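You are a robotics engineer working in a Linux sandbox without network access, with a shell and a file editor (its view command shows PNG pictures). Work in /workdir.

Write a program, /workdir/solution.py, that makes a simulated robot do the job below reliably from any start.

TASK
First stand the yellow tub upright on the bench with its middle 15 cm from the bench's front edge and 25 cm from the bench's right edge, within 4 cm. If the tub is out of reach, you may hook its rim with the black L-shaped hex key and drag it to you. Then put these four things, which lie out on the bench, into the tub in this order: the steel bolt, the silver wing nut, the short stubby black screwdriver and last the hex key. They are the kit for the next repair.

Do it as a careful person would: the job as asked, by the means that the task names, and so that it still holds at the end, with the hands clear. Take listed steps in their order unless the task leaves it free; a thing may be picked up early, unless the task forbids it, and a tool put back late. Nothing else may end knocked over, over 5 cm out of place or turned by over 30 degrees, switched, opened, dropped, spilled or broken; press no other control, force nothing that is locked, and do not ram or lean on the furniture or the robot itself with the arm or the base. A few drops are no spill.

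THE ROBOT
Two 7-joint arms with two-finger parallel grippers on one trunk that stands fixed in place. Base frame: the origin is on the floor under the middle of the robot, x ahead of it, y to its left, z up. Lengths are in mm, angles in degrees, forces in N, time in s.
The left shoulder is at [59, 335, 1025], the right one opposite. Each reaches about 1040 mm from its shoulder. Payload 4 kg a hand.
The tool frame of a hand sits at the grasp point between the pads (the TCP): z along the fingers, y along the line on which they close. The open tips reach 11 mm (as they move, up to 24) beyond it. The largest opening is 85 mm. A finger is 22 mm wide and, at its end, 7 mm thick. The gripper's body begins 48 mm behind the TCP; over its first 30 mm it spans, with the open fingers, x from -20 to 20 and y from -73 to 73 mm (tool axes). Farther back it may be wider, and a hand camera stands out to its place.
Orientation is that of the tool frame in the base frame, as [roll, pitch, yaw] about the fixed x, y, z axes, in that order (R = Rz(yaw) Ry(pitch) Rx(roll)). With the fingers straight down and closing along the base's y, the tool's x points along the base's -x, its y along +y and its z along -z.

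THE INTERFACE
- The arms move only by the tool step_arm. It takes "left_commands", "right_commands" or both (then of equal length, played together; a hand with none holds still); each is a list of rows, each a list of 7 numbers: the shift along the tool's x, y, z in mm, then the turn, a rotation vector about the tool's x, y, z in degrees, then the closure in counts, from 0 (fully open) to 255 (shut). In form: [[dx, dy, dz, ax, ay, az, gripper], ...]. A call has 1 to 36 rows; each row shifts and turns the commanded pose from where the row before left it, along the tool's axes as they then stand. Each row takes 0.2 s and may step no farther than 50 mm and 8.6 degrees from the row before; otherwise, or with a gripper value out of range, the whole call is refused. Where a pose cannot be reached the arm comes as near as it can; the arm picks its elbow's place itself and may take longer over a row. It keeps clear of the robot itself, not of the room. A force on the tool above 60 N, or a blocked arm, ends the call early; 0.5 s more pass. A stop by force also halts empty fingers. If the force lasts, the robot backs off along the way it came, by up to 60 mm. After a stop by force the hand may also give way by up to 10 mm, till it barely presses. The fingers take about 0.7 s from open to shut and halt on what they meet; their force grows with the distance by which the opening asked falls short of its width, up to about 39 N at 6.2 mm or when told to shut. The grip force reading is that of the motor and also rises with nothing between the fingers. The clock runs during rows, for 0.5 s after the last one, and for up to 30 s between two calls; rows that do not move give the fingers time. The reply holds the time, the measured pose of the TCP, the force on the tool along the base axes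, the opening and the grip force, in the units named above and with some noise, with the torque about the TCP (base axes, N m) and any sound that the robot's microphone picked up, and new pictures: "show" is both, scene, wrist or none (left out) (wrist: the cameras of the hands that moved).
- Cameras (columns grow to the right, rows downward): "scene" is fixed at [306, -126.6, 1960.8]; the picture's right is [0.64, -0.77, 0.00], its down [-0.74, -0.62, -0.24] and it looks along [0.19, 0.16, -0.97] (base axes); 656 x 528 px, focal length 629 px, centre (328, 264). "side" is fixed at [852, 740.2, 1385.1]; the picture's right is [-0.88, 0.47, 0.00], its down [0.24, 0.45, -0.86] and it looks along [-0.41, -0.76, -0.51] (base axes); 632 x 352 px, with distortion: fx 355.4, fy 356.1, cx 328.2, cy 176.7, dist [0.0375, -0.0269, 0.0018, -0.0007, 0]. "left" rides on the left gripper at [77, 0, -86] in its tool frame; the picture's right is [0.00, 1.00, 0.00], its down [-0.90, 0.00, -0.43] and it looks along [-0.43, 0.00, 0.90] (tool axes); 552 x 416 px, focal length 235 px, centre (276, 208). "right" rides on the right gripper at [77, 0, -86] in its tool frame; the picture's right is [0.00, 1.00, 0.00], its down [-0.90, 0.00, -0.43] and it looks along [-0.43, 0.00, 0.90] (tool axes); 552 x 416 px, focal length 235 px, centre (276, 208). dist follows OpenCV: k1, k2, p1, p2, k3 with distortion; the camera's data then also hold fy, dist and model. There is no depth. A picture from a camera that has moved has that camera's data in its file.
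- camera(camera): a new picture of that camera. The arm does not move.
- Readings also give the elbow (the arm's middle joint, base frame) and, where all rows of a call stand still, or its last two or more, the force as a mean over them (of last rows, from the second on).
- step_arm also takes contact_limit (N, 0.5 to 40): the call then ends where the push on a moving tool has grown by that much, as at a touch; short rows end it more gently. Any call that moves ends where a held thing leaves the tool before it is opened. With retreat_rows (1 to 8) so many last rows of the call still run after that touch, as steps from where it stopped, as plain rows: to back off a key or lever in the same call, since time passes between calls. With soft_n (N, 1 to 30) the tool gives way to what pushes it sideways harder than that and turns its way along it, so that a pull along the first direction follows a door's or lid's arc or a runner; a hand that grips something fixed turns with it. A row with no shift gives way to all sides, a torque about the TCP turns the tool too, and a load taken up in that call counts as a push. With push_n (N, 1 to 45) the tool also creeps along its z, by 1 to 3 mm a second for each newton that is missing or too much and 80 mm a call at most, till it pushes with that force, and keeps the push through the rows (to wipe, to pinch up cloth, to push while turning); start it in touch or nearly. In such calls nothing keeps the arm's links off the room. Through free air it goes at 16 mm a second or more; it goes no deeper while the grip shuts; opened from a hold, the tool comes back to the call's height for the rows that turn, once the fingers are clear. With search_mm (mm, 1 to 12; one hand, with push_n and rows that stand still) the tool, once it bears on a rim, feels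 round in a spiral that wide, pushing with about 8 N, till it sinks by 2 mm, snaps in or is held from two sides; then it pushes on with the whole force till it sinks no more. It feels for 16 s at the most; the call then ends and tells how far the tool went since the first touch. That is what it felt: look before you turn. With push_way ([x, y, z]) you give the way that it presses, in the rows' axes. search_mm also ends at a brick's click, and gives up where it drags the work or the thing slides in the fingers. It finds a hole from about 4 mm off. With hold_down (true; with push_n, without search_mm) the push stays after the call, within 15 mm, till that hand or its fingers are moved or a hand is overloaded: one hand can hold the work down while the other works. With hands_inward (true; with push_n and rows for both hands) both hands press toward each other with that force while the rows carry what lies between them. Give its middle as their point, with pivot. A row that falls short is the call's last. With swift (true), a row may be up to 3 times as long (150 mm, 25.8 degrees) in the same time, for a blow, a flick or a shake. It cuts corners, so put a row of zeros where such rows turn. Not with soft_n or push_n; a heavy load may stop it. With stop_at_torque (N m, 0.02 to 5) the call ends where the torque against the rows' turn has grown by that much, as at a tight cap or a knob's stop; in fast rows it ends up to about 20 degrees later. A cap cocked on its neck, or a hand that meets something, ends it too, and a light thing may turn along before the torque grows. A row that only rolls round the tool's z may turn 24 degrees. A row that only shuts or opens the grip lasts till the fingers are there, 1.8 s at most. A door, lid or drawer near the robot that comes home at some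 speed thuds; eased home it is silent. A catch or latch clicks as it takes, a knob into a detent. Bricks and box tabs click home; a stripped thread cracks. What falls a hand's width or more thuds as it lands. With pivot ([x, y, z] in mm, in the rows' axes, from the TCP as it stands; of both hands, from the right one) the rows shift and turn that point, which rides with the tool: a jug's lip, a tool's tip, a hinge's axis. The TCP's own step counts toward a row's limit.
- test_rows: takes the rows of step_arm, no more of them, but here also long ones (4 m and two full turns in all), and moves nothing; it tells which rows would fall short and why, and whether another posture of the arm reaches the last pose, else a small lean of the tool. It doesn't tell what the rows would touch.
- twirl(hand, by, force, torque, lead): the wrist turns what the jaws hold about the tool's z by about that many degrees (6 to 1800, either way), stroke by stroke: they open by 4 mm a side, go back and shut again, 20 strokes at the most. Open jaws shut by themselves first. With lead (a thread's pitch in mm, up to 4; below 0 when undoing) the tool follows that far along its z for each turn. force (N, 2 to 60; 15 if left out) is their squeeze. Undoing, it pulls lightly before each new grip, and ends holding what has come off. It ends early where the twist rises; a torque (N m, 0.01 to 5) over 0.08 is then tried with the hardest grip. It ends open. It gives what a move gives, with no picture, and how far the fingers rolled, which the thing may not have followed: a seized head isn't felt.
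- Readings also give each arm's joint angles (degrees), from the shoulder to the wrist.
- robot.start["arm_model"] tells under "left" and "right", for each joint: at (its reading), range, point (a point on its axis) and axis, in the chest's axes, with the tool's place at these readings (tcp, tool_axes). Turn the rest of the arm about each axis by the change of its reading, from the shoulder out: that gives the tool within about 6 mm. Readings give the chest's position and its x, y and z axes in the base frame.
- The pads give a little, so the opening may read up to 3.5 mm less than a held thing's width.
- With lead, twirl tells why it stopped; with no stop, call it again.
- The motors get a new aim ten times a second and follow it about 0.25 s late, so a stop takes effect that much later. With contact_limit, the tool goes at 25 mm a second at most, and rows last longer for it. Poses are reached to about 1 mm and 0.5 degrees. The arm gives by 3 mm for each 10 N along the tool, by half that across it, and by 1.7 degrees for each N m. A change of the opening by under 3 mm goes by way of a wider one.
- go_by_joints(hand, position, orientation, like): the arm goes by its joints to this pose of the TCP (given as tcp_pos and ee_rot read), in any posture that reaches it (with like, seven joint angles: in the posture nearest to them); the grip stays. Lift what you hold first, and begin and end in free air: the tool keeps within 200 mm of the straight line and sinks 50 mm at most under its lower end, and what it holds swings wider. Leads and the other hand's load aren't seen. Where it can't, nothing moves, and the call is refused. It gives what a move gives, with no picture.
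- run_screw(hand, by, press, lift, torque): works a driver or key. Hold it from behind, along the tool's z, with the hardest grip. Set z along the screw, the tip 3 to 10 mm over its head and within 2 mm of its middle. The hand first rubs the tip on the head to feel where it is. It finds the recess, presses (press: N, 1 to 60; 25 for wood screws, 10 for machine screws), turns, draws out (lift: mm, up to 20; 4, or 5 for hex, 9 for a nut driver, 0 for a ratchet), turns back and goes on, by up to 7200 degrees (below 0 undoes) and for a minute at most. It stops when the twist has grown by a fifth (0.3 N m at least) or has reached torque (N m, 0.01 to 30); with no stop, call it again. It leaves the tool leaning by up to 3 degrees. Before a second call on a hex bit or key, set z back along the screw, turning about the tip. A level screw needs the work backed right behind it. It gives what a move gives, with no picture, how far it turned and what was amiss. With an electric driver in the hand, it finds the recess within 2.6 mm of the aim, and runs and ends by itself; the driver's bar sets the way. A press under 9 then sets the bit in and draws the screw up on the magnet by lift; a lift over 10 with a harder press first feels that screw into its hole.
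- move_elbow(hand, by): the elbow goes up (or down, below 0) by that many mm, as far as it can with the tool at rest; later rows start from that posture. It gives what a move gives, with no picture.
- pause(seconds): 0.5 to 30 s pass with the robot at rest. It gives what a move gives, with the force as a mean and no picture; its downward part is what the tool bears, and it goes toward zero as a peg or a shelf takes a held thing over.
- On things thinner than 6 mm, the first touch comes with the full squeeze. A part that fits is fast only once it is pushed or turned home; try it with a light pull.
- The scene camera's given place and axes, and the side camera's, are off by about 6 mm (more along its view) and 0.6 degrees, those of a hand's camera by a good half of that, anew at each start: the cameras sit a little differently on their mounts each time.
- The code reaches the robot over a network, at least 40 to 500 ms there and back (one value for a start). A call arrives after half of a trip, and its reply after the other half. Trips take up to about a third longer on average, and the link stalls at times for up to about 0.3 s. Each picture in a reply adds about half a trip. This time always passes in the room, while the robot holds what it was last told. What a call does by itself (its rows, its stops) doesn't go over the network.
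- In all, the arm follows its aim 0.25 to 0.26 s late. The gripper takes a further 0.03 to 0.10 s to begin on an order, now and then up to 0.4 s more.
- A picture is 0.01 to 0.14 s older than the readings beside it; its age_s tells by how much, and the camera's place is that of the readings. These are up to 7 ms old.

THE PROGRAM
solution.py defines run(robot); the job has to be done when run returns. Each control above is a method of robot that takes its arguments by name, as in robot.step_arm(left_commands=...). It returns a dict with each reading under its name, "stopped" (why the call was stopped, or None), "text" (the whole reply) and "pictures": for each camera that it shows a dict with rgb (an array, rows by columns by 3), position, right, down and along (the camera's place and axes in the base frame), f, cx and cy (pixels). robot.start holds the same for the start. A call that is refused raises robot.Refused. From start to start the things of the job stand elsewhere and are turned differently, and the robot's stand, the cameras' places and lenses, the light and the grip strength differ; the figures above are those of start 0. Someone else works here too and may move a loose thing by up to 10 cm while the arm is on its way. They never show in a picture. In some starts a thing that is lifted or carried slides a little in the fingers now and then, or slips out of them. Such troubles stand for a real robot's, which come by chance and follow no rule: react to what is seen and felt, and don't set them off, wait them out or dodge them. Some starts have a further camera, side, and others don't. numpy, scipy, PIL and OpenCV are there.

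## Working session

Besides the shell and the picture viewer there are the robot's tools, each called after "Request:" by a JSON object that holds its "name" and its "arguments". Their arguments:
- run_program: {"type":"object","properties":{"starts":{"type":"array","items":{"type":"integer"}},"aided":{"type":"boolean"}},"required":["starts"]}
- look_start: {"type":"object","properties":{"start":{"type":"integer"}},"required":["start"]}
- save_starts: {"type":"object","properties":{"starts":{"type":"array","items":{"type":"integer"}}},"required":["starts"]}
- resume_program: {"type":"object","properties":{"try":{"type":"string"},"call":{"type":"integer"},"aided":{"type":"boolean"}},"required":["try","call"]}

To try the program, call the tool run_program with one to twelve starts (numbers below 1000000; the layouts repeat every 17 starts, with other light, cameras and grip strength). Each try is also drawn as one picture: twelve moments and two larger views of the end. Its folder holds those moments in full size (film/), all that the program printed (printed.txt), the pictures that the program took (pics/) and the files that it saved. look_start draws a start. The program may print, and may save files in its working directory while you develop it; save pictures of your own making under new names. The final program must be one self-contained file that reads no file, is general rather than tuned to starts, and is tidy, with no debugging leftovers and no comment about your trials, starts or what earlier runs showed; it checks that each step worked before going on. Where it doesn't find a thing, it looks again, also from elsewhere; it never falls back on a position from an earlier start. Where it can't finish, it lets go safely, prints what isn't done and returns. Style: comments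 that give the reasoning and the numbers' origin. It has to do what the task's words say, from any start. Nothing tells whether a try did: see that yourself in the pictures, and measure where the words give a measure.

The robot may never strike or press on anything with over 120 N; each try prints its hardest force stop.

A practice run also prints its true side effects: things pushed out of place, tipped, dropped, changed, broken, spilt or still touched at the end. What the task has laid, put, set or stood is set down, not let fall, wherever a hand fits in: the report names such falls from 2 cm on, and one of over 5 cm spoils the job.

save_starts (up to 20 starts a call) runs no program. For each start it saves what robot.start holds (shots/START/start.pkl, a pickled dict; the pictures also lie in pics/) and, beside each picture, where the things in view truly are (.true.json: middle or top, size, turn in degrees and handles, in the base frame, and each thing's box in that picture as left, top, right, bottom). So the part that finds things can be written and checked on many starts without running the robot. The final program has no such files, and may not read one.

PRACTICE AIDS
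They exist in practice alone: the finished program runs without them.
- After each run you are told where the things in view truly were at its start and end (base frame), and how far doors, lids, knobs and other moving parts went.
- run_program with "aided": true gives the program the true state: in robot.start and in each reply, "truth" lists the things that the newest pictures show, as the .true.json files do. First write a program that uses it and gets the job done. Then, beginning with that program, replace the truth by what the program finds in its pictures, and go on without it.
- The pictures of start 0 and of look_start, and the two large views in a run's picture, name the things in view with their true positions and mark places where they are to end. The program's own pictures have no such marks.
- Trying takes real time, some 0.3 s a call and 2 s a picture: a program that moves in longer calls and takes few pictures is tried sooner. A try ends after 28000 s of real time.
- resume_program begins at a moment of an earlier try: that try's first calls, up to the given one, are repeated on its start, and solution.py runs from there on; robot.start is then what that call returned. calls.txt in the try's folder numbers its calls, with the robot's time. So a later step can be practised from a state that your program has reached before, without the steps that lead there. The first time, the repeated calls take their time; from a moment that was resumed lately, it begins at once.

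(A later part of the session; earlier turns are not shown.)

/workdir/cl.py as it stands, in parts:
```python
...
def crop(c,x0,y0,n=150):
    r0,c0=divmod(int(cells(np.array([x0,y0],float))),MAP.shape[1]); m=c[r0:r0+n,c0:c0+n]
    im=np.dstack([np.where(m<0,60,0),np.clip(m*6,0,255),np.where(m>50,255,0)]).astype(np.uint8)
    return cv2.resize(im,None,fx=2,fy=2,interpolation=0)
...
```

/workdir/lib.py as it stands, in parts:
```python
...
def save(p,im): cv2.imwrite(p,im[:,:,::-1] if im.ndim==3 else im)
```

Request:
{"name": "run_program", "arguments": {"starts": [100,101,102,103,104,105,106,107,108,109,110,111]}}

```text
start 100: the program ran to its end; ended at 424 s after 164 calls; force stops 0; side effects: none; picture: runs/034_start100/film.png
truly, at the start (base frame, mm): parts tub middle [768.0, -230.0, 835.0], turned -90.0 degrees; work bench top [750.0, 500.0, 800.0], turned -90.0 degrees; bolt middle [408.0, -67.0, 809.0], turned 91.0 degrees; wing nut middle [581.0, 174.0, 810.0], turned -150.0 degrees; stubby screwdriver middle [471.0, -292.0, 816.0], turned -62.0 degrees; large hex key middle [441.0, 203.0, 804.0], turned -140.0 degrees; fan plug middle [666.0, 214.0, 807.0], turned 11.0 degrees; fan lock ring middle [665.0, 225.0, 808.0], turned to 360.0 degrees (shut 0.0, open 360.0); pencil middle [708.0, -112.0, 804.0], turned -4.0 degrees; fan lead middle [782.0, 18.0, 802.0]
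truly, at the end (base frame, mm): parts tub middle [529.0, -93.0, 835.0], turned 180.0 degrees; work bench top [750.0, 500.0, 800.0], turned -90.0 degrees; bolt middle [527.0, -38.0, 813.0], turned 9.0 degrees; wing nut middle [533.0, -67.0, 814.0], turned -180.0 degrees; stubby screwdriver middle [514.0, -110.0, 822.0], turned 70.0 degrees; large hex key middle [520.0, -100.0, 817.0], turned 90.0 degrees
truly, parts that move: fan lock ring turns from 0 (shut) to 360 (open) degrees: 360 at the start, 360 to 360 on the way, 360 at the end; fan rotor turns from 0 (shut) to 360 (open) degrees: -0 at the start, -0 to -0 on the way, -0 at the end; heater lock ring turns from 0 (shut) to 360 (open) degrees: 0 at the start, 0 to 0 on the way, 0 at the end; unit button slides from 0 (shut) to 2 (open) mm: -0 at the start, -0 to -0 on the way, -0 at the end; sensor housing slides from 0 (shut) to 0 (open) mm: 0 at the start, 0 to 0 on the way, 0 at the end; power button slides from 0 (shut) to 1 (open) mm: -0 at the start, -0 to -0 on the way, -0 at the end; settings button slides from 0 (shut) to 1 (open) mm: -0 at the start, -0 to -0 on the way, -0 at the end; down arrow button slides from 0 (shut) to 1 (open) mm: -0 at the start, -0 to -0 on the way, -0 at the end
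Looking again, because the tub is no longer where it was.
The bolt is in the tub.
The wing nut is in the tub.
The screwdriver is in the tub.
The hex key is in the tub.
All steps are done and the tub stands at its place.

start 101: the program ran to its end; ended at 381 s after 163 calls; force stops 0; side effects: none; picture: runs/034_start101/film.png
truly, at the start (base frame, mm): parts tub middle [513.0, -767.0, 835.0], turned -135.0 degrees; bolt middle [492.0, -383.0, 809.0], turned -127.0 degrees; wing nut middle [571.0, -336.0, 810.0], turned 135.0 degrees; stubby screwdriver middle [336.0, -644.0, 816.0], turned -89.0 degrees; large hex key middle [553.0, -150.0, 804.0], turned 157.0 degrees; pencil middle [554.0, -641.0, 804.0], turned -49.0 degrees; fan lead middle [636.0, -540.0, 802.0]
truly, at the end (base frame, mm): parts tub middle [355.0, -428.0, 835.0], turned -165.0 degrees; bolt middle [384.0, -399.0, 811.0], turned 92.0 degrees; wing nut middle [343.0, -378.0, 815.0], turned -171.0 degrees; stubby screwdriver middle [360.0, -440.0, 820.0], turned 105.0 degrees; large hex key middle [326.0, -421.0, 808.0], turned 74.0 degrees; pencil middle [554.0, -641.0, 804.0], turned -49.0 degrees; fan lead middle [636.0, -540.0, 802.0]
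truly, parts that move: fan rotor turns from 0 (shut) to 360 (open) degrees: -0 at the start, -0 to -0 on the way, -0 at the end; fan lock ring turns from 0 (shut) to 360 (open) degrees: 360 at the start, 360 to 360 on the way, 360 at the end; heater lock ring turns from 0 (shut) to 360 (open) degrees: 0 at the start, 0 to 0 on the way, 0 at the end; unit button slides from 0 (shut) to 2 (open) mm: -0 at the start, -0 to -0 on the way, -0 at the end; bottom right small parts cabinet drawer slides from 0 (shut) to 125 (open) mm: 0 at the start, 0 to 0 on the way, 0 at the end; third right small parts cabinet drawer slides from 0 (shut) to 125 (open) mm: 0 at the start, 0 to 0 on the way, 0 at the end; sensor housing slides from 0 (shut) to 0 (open) mm: 0 at the start, 0 to 0 on the way, 0 at the end
Looking again, because the load slipped out of the fingers.
Looking again, because the load slipped out of the fingers.
The bolt is in the tub.
The wing nut is in the tub.
The screwdriver is in the tub.
The hex key is in the tub.
All steps are done and the tub stands at its place.

start 102: the program ran to its end; ended at 403 s after 161 calls; force stops 0; side effects: none; picture: runs/034_start102/film.png
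truly, at the start (base frame, mm): parts tub middle [706.0, -206.0, 835.0], turned -101.0 degrees; bolt middle [344.0, 210.0, 809.0], turned -111.0 degrees; wing nut middle [595.0, 372.0, 810.0], turned 156.0 degrees; stubby screwdriver middle [344.0, -206.0, 816.0], turned 133.0 degrees; large hex key middle [479.0, 158.0, 804.0], turned -4.0 degrees; fan plug middle [616.0, 264.0, 807.0], turned 11.0 degrees; fan lock ring middle [615.0, 275.0, 808.0], turned to 360.0 degrees (shut 0.0, open 360.0)
truly, at the end (base frame, mm): parts tub middle [456.0, -51.0, 835.0], turned -90.0 degrees; bolt middle [405.0, -47.0, 813.0], turned -111.0 degrees; wing nut middle [431.0, -59.0, 814.0], turned 90.0 degrees; stubby screwdriver middle [473.0, -45.0, 822.0], turned -161.0 degrees; large hex key middle [448.0, -45.0, 822.0], turned -35.0 degrees; heater lead middle [645.0, 622.0, 805.0]
truly, parts that move: fan lock ring turns from 0 (shut) to 360 (open) degrees: 360 at the start, 360 to 360 on the way, 360 at the end; heater lock ring turns from 0 (shut) to 360 (open) degrees: 0 at the start, 0 to 0 on the way, 0 at the end; fan rotor turns from 0 (shut) to 360 (open) degrees: -0 at the start, -0 to -0 on the way, -0 at the end; bottom right small parts cabinet drawer slides from 0 (shut) to 125 (open) mm: 0 at the start, 0 to 0 on the way, 0 at the end; third right small parts cabinet drawer slides from 0 (shut) to 125 (open) mm: 0 at the start, 0 to 0 on the way, 0 at the end; bottom third small parts cabinet drawer slides from 0 (shut) to 125 (open) mm: 0 at the start, 0 to 0 on the way, 0 at the end; third third small parts cabinet drawer slides from 0 (shut) to 125 (open) mm: 0 at the start, 0 to 0 on the way, 0 at the end; bottom left small parts cabinet drawer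 slides from 0 (shut) to 125 (open) mm: 0 at the start, 0 to 0 on the way, 0 at the end
The bolt is in the tub.
The wing nut is in the tub.
The screwdriver is in the tub.
Looking again, because the load slipped out of the fingers.
The hex key is in the tub.
All steps are done and the tub stands at its place.

start 103: the program ran to its end; ended at 320 s after 147 calls; force stops 0; side effects: none; picture: runs/034_start103/film.png
truly, at the start (base frame, mm): parts tub middle [758.0, -255.0, 835.0], turned 86.0 degrees; bolt middle [483.0, 80.0, 809.0], turned -100.0 degrees; wing nut middle [543.0, 227.0, 810.0], turned -64.0 degrees; stubby screwdriver middle [426.0, -202.0, 816.0], turned 103.0 degrees; large hex key middle [418.0, 348.0, 804.0], turned -60.0 degrees; fan plug middle [616.0, 264.0, 807.0], turned 11.0 degrees; fan lock ring middle [615.0, 275.0, 808.0], turned to 360.0 degrees (shut 0.0, open 360.0); fan lead middle [732.0, 68.0, 802.0]
truly, at the end (base frame, mm): parts tub middle [457.0, -56.0, 835.0], turned 81.0 degrees; bolt middle [510.0, -57.0, 813.0], turned -101.0 degrees; wing nut middle [478.0, -58.0, 815.0], turned -80.0 degrees; stubby screwdriver middle [438.0, -64.0, 821.0], turned 17.0 degrees; large hex key middle [456.0, -31.0, 817.0], turned -18.0 degrees; heater lead middle [645.0, 622.0, 805.0]; thermostat middle [670.0, 550.0, 828.0], turned -90.0 degrees; heater lock ring middle [664.0, 498.0, 832.0], turned to 0.0 degrees (shut 0.0, open 360.0); heater plug middle [664.0, 487.0, 832.0], turned 104.0 degrees
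truly, parts that move: fan lock ring turns from 0 (shut) to 360 (open) degrees: 360 at the start, 360 to 360 on the way, 360 at the end; heater lock ring turns from 0 (shut) to 360 (open) degrees: 0 at the start, 0 to 0 on the way, 0 at the end; fan rotor turns from 0 (shut) to 360 (open) degrees: -0 at the start, -0 to -0 on the way, -0 at the end; bottom right small parts cabinet drawer slides from 0 (shut) to 125 (open) mm: 0 at the start, 0 to 0 on the way, 0 at the end; third right small parts cabinet drawer slides from 0 (shut) to 125 (open) mm: 0 at the start, 0 to 0 on the way, 0 at the end; bottom third small parts cabinet drawer slides from 0 (shut) to 125 (open) mm: 0 at the start, 0 to 0 on the way, 0 at the end; third third small parts cabinet drawer slides from 0 (shut) to 125 (open) mm: 0 at the start, 0 to 0 on the way, 0 at the end; sensor housing slides from 0 (shut) to 0 (open) mm: 0 at the start, 0 to 0 on the way, 0 at the end
The bolt is in the tub.
The wing nut is in the tub.
The screwdriver is in the tub.
The hex key is in the tub.
All steps are done and the tub stands at its place.

start 104: the program ran to its end; ended at 316 s after 145 calls; force stops 0; side effects: none; picture: runs/034_start104/film.png
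truly, at the start (base frame, mm): parts tub middle [746.0, -235.0, 835.0], turned -91.0 degrees; bolt middle [574.0, 198.0, 809.0], turned -86.0 degrees; wing nut middle [386.0, 238.0, 810.0], turned 133.0 degrees; stubby screwdriver middle [458.0, -216.0, 816.0], turned -34.0 degrees; large hex key middle [454.0, 154.0, 804.0], turned 28.0 degrees; fan plug middle [616.0, 264.0, 807.0], turned 11.0 degrees; fan lock ring middle [615.0, 275.0, 808.0], turned to 360.0 degrees (shut 0.0, open 360.0)
truly, at the end (base frame, mm): parts tub middle [457.0, -53.0, 835.0], turned -90.0 degrees; bolt middle [417.0, -65.0, 813.0], turned -34.0 degrees; wing nut middle [421.0, -46.0, 814.0], turned 141.0 degrees; stubby screwdriver middle [473.0, -49.0, 820.0], turned -158.0 degrees; large hex key middle [445.0, -52.0, 814.0], turned -36.0 degrees
truly, parts that move: fan lock ring turns from 0 (shut) to 360 (open) degrees: 360 at the start, 360 to 360 on the way, 360 at the end; heater lock ring turns from 0 (shut) to 360 (open) degrees: 0 at the start, 0 to 0 on the way, 0 at the end; fan rotor turns from 0 (shut) to 360 (open) degrees: -0 at the start, -0 to -0 on the way, -0 at the end; bottom right small parts cabinet drawer slides from 0 (shut) to 125 (open) mm: 0 at the start, 0 to 0 on the way, 0 at the end; third right small parts cabinet drawer slides from 0 (shut) to 125 (open) mm: 0 at the start, 0 to 0 on the way, 0 at the end; bottom third small parts cabinet drawer slides from 0 (shut) to 125 (open) mm: 0 at the start, 0 to 0 on the way, 0 at the end; sensor housing slides from 0 (shut) to 0 (open) mm: 0 at the start, 0 to 0 on the way, 0 at the end; unit button slides from 0 (shut) to 2 (open) mm: -0 at the start, -0 to -0 on the way, -0 at the end
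Looking again, because the load slipped out of the fingers.
The bolt is in the tub.
The wing nut is in the tub.
The screwdriver is in the tub.
The hex key is in the tub.
All steps are done and the tub stands at its place.

start 105: the program ran to its end; ended at 377 s after 157 calls; force stops 0; side effects: none; picture: runs/034_start105/film.png
truly, at the start (base frame, mm): parts tub middle [775.0, -203.0, 835.0], turned -90.0 degrees; bolt middle [564.0, 97.0, 809.0], turned 107.0 degrees; wing nut middle [408.0, 294.0, 810.0], turned -143.0 degrees; stubby screwdriver middle [396.0, -235.0, 816.0], turned 86.0 degrees; large hex key middle [586.0, 232.0, 804.0], turned -134.0 degrees; fan plug middle [666.0, 264.0, 807.0], turned 11.0 degrees; fan lock ring middle [665.0, 275.0, 808.0], turned to 360.0 degrees (shut 0.0, open 360.0)
truly, at the end (base frame, mm): parts tub middle [511.0, -48.0, 835.0], turned -89.0 degrees; bolt middle [460.0, -53.0, 813.0], turned 101.0 degrees; wing nut middle [486.0, -42.0, 815.0], turned 82.0 degrees; stubby screwdriver middle [526.0, -42.0, 820.0], turned -149.0 degrees; large hex key middle [501.0, -75.0, 809.0], turned 160.0 degrees; heater lead middle [695.0, 622.0, 805.0]
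truly, parts that move: fan lock ring turns from 0 (shut) to 360 (open) degrees: 360 at the start, 360 to 360 on the way, 360 at the end; fan rotor turns from 0 (shut) to 360 (open) degrees: -0 at the start, -0 to -0 on the way, -0 at the end; heater lock ring turns from 0 (shut) to 360 (open) degrees: 0 at the start, 0 to 0 on the way, 0 at the end; power button slides from 0 (shut) to 1 (open) mm: -0 at the start, -0 to -0 on the way, -0 at the end; settings button slides from 0 (shut) to 1 (open) mm: -0 at the start, -0 to -0 on the way, -0 at the end; down arrow button slides from 0 (shut) to 1 (open) mm: -0 at the start, -0 to -0 on the way, -0 at the end; up arrow button slides from 0 (shut) to 1 (open) mm: -0 at the start, -0 to -0 on the way, -0 at the end; sensor housing slides from 0 (shut) to 0 (open) mm: 0 at the start, 0 to 0 on the way, 0 at the end
Looking again, because the bolt is no longer where it was.
The bolt is in the tub.
The wing nut is in the tub.
The screwdriver is in the tub.
The hex key is in the tub.
All steps are done and the tub stands at its place.

start 106: the program ran to its end; ended at 330 s after 142 calls; force stops 0; side effects: none; picture: runs/034_start106/film.png
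truly, at the start (base frame, mm): parts tub middle [779.0, -201.0, 835.0], turned -61.0 degrees; bolt middle [421.0, 212.0, 809.0], turned -47.0 degrees; wing nut middle [554.0, 188.0, 810.0], turned -27.0 degrees; stubby screwdriver middle [519.0, -253.0, 816.0], turned 39.0 degrees; large hex key middle [578.0, 314.0, 804.0], turned -124.0 degrees
truly, at the end (base frame, mm): parts tub middle [510.0, -50.0, 835.0], turned -60.0 degrees; bolt middle [457.0, -68.0, 813.0], turned -63.0 degrees; wing nut middle [488.0, -63.0, 814.0], turned -60.0 degrees; stubby screwdriver middle [532.0, -42.0, 820.0], turned 170.0 degrees; large hex key middle [522.0, -53.0, 818.0], turned -139.0 degrees; heater lead middle [695.0, 622.0, 805.0]
truly, parts that move: fan lock ring turns from 0 (shut) to 360 (open) degrees: 360 at the start, 360 to 360 on the way, 360 at the end; fan rotor turns from 0 (shut) to 360 (open) degrees: -0 at the start, -0 to -0 on the way, -0 at the end; bottom third small parts cabinet drawer slides from 0 (shut) to 125 (open) mm: 0 at the start, 0 to 0 on the way, 0 at the end; bottom right small parts cabinet drawer slides from 0 (shut) to 125 (open) mm: 0 at the start, 0 to 0 on the way, 0 at the end; third third small parts cabinet drawer slides from 0 (shut) to 125 (open) mm: 0 at the start, 0 to 0 on the way, 0 at the end; heater lock ring turns from 0 (shut) to 360 (open) degrees: 0 at the start, 0 to 0 on the way, 0 at the end; sensor housing slides from 0 (shut) to 0 (open) mm: 0 at the start, 0 to 0 on the way, 0 at the end; unit button slides from 0 (shut) to 2 (open) mm: -0 at the start, -0 to -0 on the way, -0 at the end
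The bolt is in the tub.
The wing nut is in the tub.
Looking again, because the screwdriver is no longer where it was.
The screwdriver is in the tub.
The hex key is in the tub.
All steps are done and the tub stands at its place.

start 107: the program ran to its end; ended at 494 s after 210 calls; force stops 0; side effects: none; picture: runs/034_start107/film.png
truly, at the start (base frame, mm): parts tub middle [686.0, -190.0, 835.0], turned -8.0 degrees; bolt middle [619.0, 224.0, 809.0], turned 21.0 degrees; wing nut middle [536.0, 418.0, 810.0], turned 32.0 degrees; stubby screwdriver middle [452.0, -216.0, 816.0], turned -117.0 degrees; large hex key middle [459.0, 183.0, 804.0], turned 177.0 degrees
truly, at the end (base frame, mm): parts tub middle [560.0, -44.0, 835.0], turned -20.0 degrees; bolt middle [539.0, -93.0, 810.0], turned -33.0 degrees; wing nut middle [552.0, -66.0, 816.0], turned -35.0 degrees; stubby screwdriver middle [573.0, -35.0, 821.0], turned -128.0 degrees; large hex key middle [562.0, -36.0, 809.0], turned -102.0 degrees
truly, parts that move: fan rotor turns from 0 (shut) to 360 (open) degrees: -0 at the start, -0 to -0 on the way, -0 at the end; fan lock ring turns from 0 (shut) to 360 (open) degrees: 360 at the start, 360 to 360 on the way, 360 at the end; bottom right small parts cabinet drawer slides from 0 (shut) to 125 (open) mm: 0 at the start, 0 to 0 on the way, 0 at the end; heater lock ring turns from 0 (shut) to 360 (open) degrees: 0 at the start, 0 to 0 on the way, 0 at the end; power button slides from 0 (shut) to 1 (open) mm: -0 at the start, -0 to -0 on the way, -0 at the end; settings button slides from 0 (shut) to 1 (open) mm: -0 at the start, -0 to -0 on the way, -0 at the end; down arrow button slides from 0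 (shut) to 1 (open) mm: -0 at the start, -0 to -0 on the way, -0 at the end; up arrow button slides from 0 (shut) to 1 (open) mm: -0 at the start, -0 to -0 on the way, -0 at the end
Looking again, because the load slipped out of the fingers.
The bolt is in the tub.
The wing nut is in the tub.
The screwdriver is in the tub.
Looking again, because the load met something before it was low enough.
The hex key is in the tub.
All steps are done and the tub stands at its place.

start 108: the program ran to its end; ended at 355 s after 169 calls; force stops 0; side effects: none; picture: runs/034_start108/film.png
truly, at the start (base frame, mm): parts tub middle [848.0, -176.0, 835.0], turned 89.0 degrees; work bench top [800.0, 600.0, 800.0], turned -90.0 degrees; bolt middle [693.0, -77.0, 809.0], turned -58.0 degrees; wing nut middle [517.0, 276.0, 810.0], turned -107.0 degrees; stubby screwdriver middle [515.0, -149.0, 816.0], turned 80.0 degrees; large hex key middle [630.0, 249.0, 804.0], turned -164.0 degrees
truly, at the end (base frame, mm): parts tub middle [553.0, 12.0, 835.0], turned 60.0 degrees; work bench top [800.0, 600.0, 800.0], turned -90.0 degrees; bolt middle [600.0, 24.0, 810.0], turned -25.0 degrees; wing nut middle [597.0, -13.0, 814.0], turned 69.0 degrees; stubby screwdriver middle [537.0, 17.0, 820.0], turned 1.0 degrees; large hex key middle [557.0, -4.0, 809.0], turned 112.0 degrees
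truly, parts that move: fan lock ring turns from 0 (shut) to 360 (open) degrees: 360 at the start, 360 to 360 on the way, 360 at the end; fan rotor turns from 0 (shut) to 360 (open) degrees: -0 at the start, -0 to -0 on the way, -0 at the end; bottom third small parts cabinet drawer slides from 0 (shut) to 125 (open) mm: 0 at the start, 0 to 0 on the way, 0 at the end; bottom right small parts cabinet drawer slides from 0 (shut) to 125 (open) mm: 0 at the start, 0 to 0 on the way, 0 at the end; third third small parts cabinet drawer slides from 0 (shut) to 125 (open) mm: 0 at the start, 0 to 0 on the way, 0 at the end; sensor housing slides from 0 (shut) to 0 (open) mm: 0 at the start, 0 to 0 on the way, 0 at the end; heater lock ring turns from 0 (shut) to 360 (open) degrees: 0 at the start, 0 to 0 on the way, 0 at the end; power button slides from 0 (shut) to 1 (open) mm: -0 at the start, -0 to -0 on the way, -0 at the end
Looking again, because the load slipped out of the fingers.
The bolt is in the tub.
The wing nut is in the tub.
The screwdriver is in the tub.
The hex key is in the tub.
All steps are done and the tub stands at its place.

start 109: the program ran to its end; ended at 451 s after 238 calls; force stops 0; side effects: none; picture: runs/034_start109/film.png
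truly, at the start (base frame, mm): parts tub middle [756.0, -230.0, 835.0], turned -90.0 degrees; bolt middle [520.0, 213.0, 809.0], turned -75.0 degrees; wing nut middle [386.0, 127.0, 810.0], turned -61.0 degrees; stubby screwdriver middle [399.0, -286.0, 816.0], turned 170.0 degrees; large hex key middle [599.0, 80.0, 804.0], turned -114.0 degrees
truly, at the end (base frame, mm): parts tub middle [510.0, -94.0, 835.0], turned -90.0 degrees; bolt middle [457.0, -90.0, 809.0], turned -70.0 degrees; wing nut middle [481.0, -91.0, 815.0], turned -80.0 degrees; stubby screwdriver middle [525.0, -83.0, 820.0], turned -152.0 degrees; large hex key middle [509.0, -121.0, 809.0], turned 171.0 degrees
truly, parts that move: fan rotor turns from 0 (shut) to 360 (open) degrees: -0 at the start, -0 to -0 on the way, -0 at the end; fan lock ring turns from 0 (shut) to 360 (open) degrees: 360 at the start, 360 to 360 on the way, 360 at the end; bottom right small parts cabinet drawer slides from 0 (shut) to 125 (open) mm: 0 at the start, 0 to 0 on the way, 0 at the end; heater lock ring turns from 0 (shut) to 360 (open) degrees: 0 at the start, 0 to 0 on the way, 0 at the end; power button slides from 0 (shut) to 1 (open) mm: -0 at the start, -0 to -0 on the way, -0 at the end; settings button slides from 0 (shut) to 1 (open) mm: -0 at the start, -0 to -0 on the way, -0 at the end; down arrow button slides from 0 (shut) to 1 (open) mm: -0 at the start, -0 to -0 on the way, -0 at the end; up arrow button slides from 0 (shut) to 1 (open) mm: -0 at the start, -0 to -0 on the way, -0 at the end
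Looking again, because the tub is no longer where it was.
Looking again, because the load slipped out of the fingers.
Looking again, because the load slipped out of the fingers.
The bolt is in the tub.
The wing nut is in the tub.
Looking again, because the load slipped out of the fingers.
The screwdriver is in the tub.
The hex key is in the tub.
All steps are done and the tub stands at its place.

start 110: the program ran to its end; ended at 362 s after 147 calls; force stops 0; side effects: none; picture: runs/034_start110/film.png
truly, at the start (base frame, mm): parts tub middle [758.0, -230.0, 835.0], turned -90.0 degrees; bolt middle [646.0, -45.0, 809.0], turned 104.0 degrees; wing nut middle [551.0, 277.0, 810.0], turned 92.0 degrees; stubby screwdriver middle [415.0, -264.0, 816.0], turned 33.0 degrees; large hex key middle [529.0, 158.0, 804.0], turned -89.0 degrees; fan plug middle [666.0, 214.0, 807.0], turned 11.0 degrees; fan lock ring middle [665.0, 225.0, 808.0], turned to 360.0 degrees (shut 0.0, open 360.0); pencil middle [698.0, -112.0, 804.0], turned -4.0 degrees; fan lead middle [782.0, 18.0, 802.0]
truly, at the end (base frame, mm): parts tub middle [506.0, -97.0, 835.0], turned -141.0 degrees; bolt middle [473.0, -57.0, 813.0], turned 29.0 degrees; wing nut middle [494.0, -79.0, 816.0], turned -158.0 degrees; stubby screwdriver middle [509.0, -112.0, 821.0], turned 110.0 degrees; large hex key middle [510.0, -95.0, 814.0], turned 129.0 degrees; notebook middle [510.0, 900.0, 806.0], turned 0.0 degrees; heater lead middle [695.0, 572.0, 805.0]
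truly, parts that move: fan lock ring turns from 0 (shut) to 360 (open) degrees: 360 at the start, 360 to 360 on the way, 360 at the end; fan rotor turns from 0 (shut) to 360 (open) degrees: -0 at the start, -0 to -0 on the way, -0 at the end; heater lock ring turns from 0 (shut) to 360 (open) degrees: 0 at the start, 0 to 0 on the way, 0 at the end; unit button slides from 0 (shut) to 2 (open) mm: -0 at the start, -0 to -0 on the way, -0 at the end; sensor housing slides from 0 (shut) to 0 (open) mm: 0 at the start, 0 to 0 on the way, 0 at the end; power button slides from 0 (shut) to 1 (open) mm: -0 at the start, -0 to -0 on the way, -0 at the end; settings button slides from 0 (shut) to 1 (open) mm: -0 at the start, -0 to -0 on the way, -0 at the end; down arrow button slides from 0 (shut) to 1 (open) mm: -0 at the start, -0 to -0 on the way, -0 at the end
The bolt is in the tub.
The wing nut is in the tub.
The screwdriver is in the tub.
The hex key is in the tub.
All steps are done and the tub stands at its place.

start 111: the program ran to its end; ended at 308 s after 140 calls; force stops 0; side effects: none; picture: runs/034_start111/film.png
truly, at the start (base frame, mm): parts tub middle [762.0, -212.0, 835.0], turned 104.0 degrees; bolt middle [459.0, 64.0, 809.0], turned -2.0 degrees; wing nut middle [397.0, 300.0, 810.0], turned -122.0 degrees; stubby screwdriver middle [445.0, -254.0, 816.0], turned 25.0 degrees; large hex key middle [446.0, 190.0, 804.0], turned 175.0 degrees; fan plug middle [666.0, 264.0, 807.0], turned 11.0 degrees; fan lock ring middle [665.0, 275.0, 808.0], turned to 360.0 degrees (shut 0.0, open 360.0)
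truly, at the end (base frame, mm): parts tub middle [509.0, -59.0, 835.0], turned 100.0 degrees; bolt middle [559.0, -49.0, 813.0], turned -70.0 degrees; wing nut middle [547.0, -59.0, 814.0], turned 136.0 degrees; stubby screwdriver middle [497.0, -66.0, 820.0], turned 33.0 degrees; large hex key middle [521.0, -57.0, 815.0], turned 155.0 degrees; heater lead middle [695.0, 622.0, 805.0]
truly, parts that move: fan lock ring turns from 0 (shut) to 360 (open) degrees: 360 at the start, 360 to 360 on the way, 360 at the end; fan rotor turns from 0 (shut) to 360 (open) degrees: -0 at the start, -0 to -0 on the way, -0 at the end; bottom right small parts cabinet drawer slides from 0 (shut) to 125 (open) mm: 0 at the start, 0 to 0 on the way, 0 at the end; third right small parts cabinet drawer slides from 0 (shut) to 125 (open) mm: 0 at the start, 0 to 0 on the way, 0 at the end; bottom third small parts cabinet drawer slides from 0 (shut) to 125 (open) mm: 0 at the start, 0 to 0 on the way, 0 at the end; heater lock ring turns from 0 (shut) to 360 (open) degrees: 0 at the start, 0 to 0 on the way, 0 at the end; power button slides from 0 (shut) to 1 (open) mm: -0 at the start, -0 to -0 on the way, -0 at the end; settings button slides from 0 (shut) to 1 (open) mm: -0 at the start, -0 to -0 on the way, -0 at the end
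The bolt is in the tub.
The wing nut is in the tub.
The screwdriver is in the tub.
The hex key is in the tub.
All steps are done and the tub stands at its place.
```

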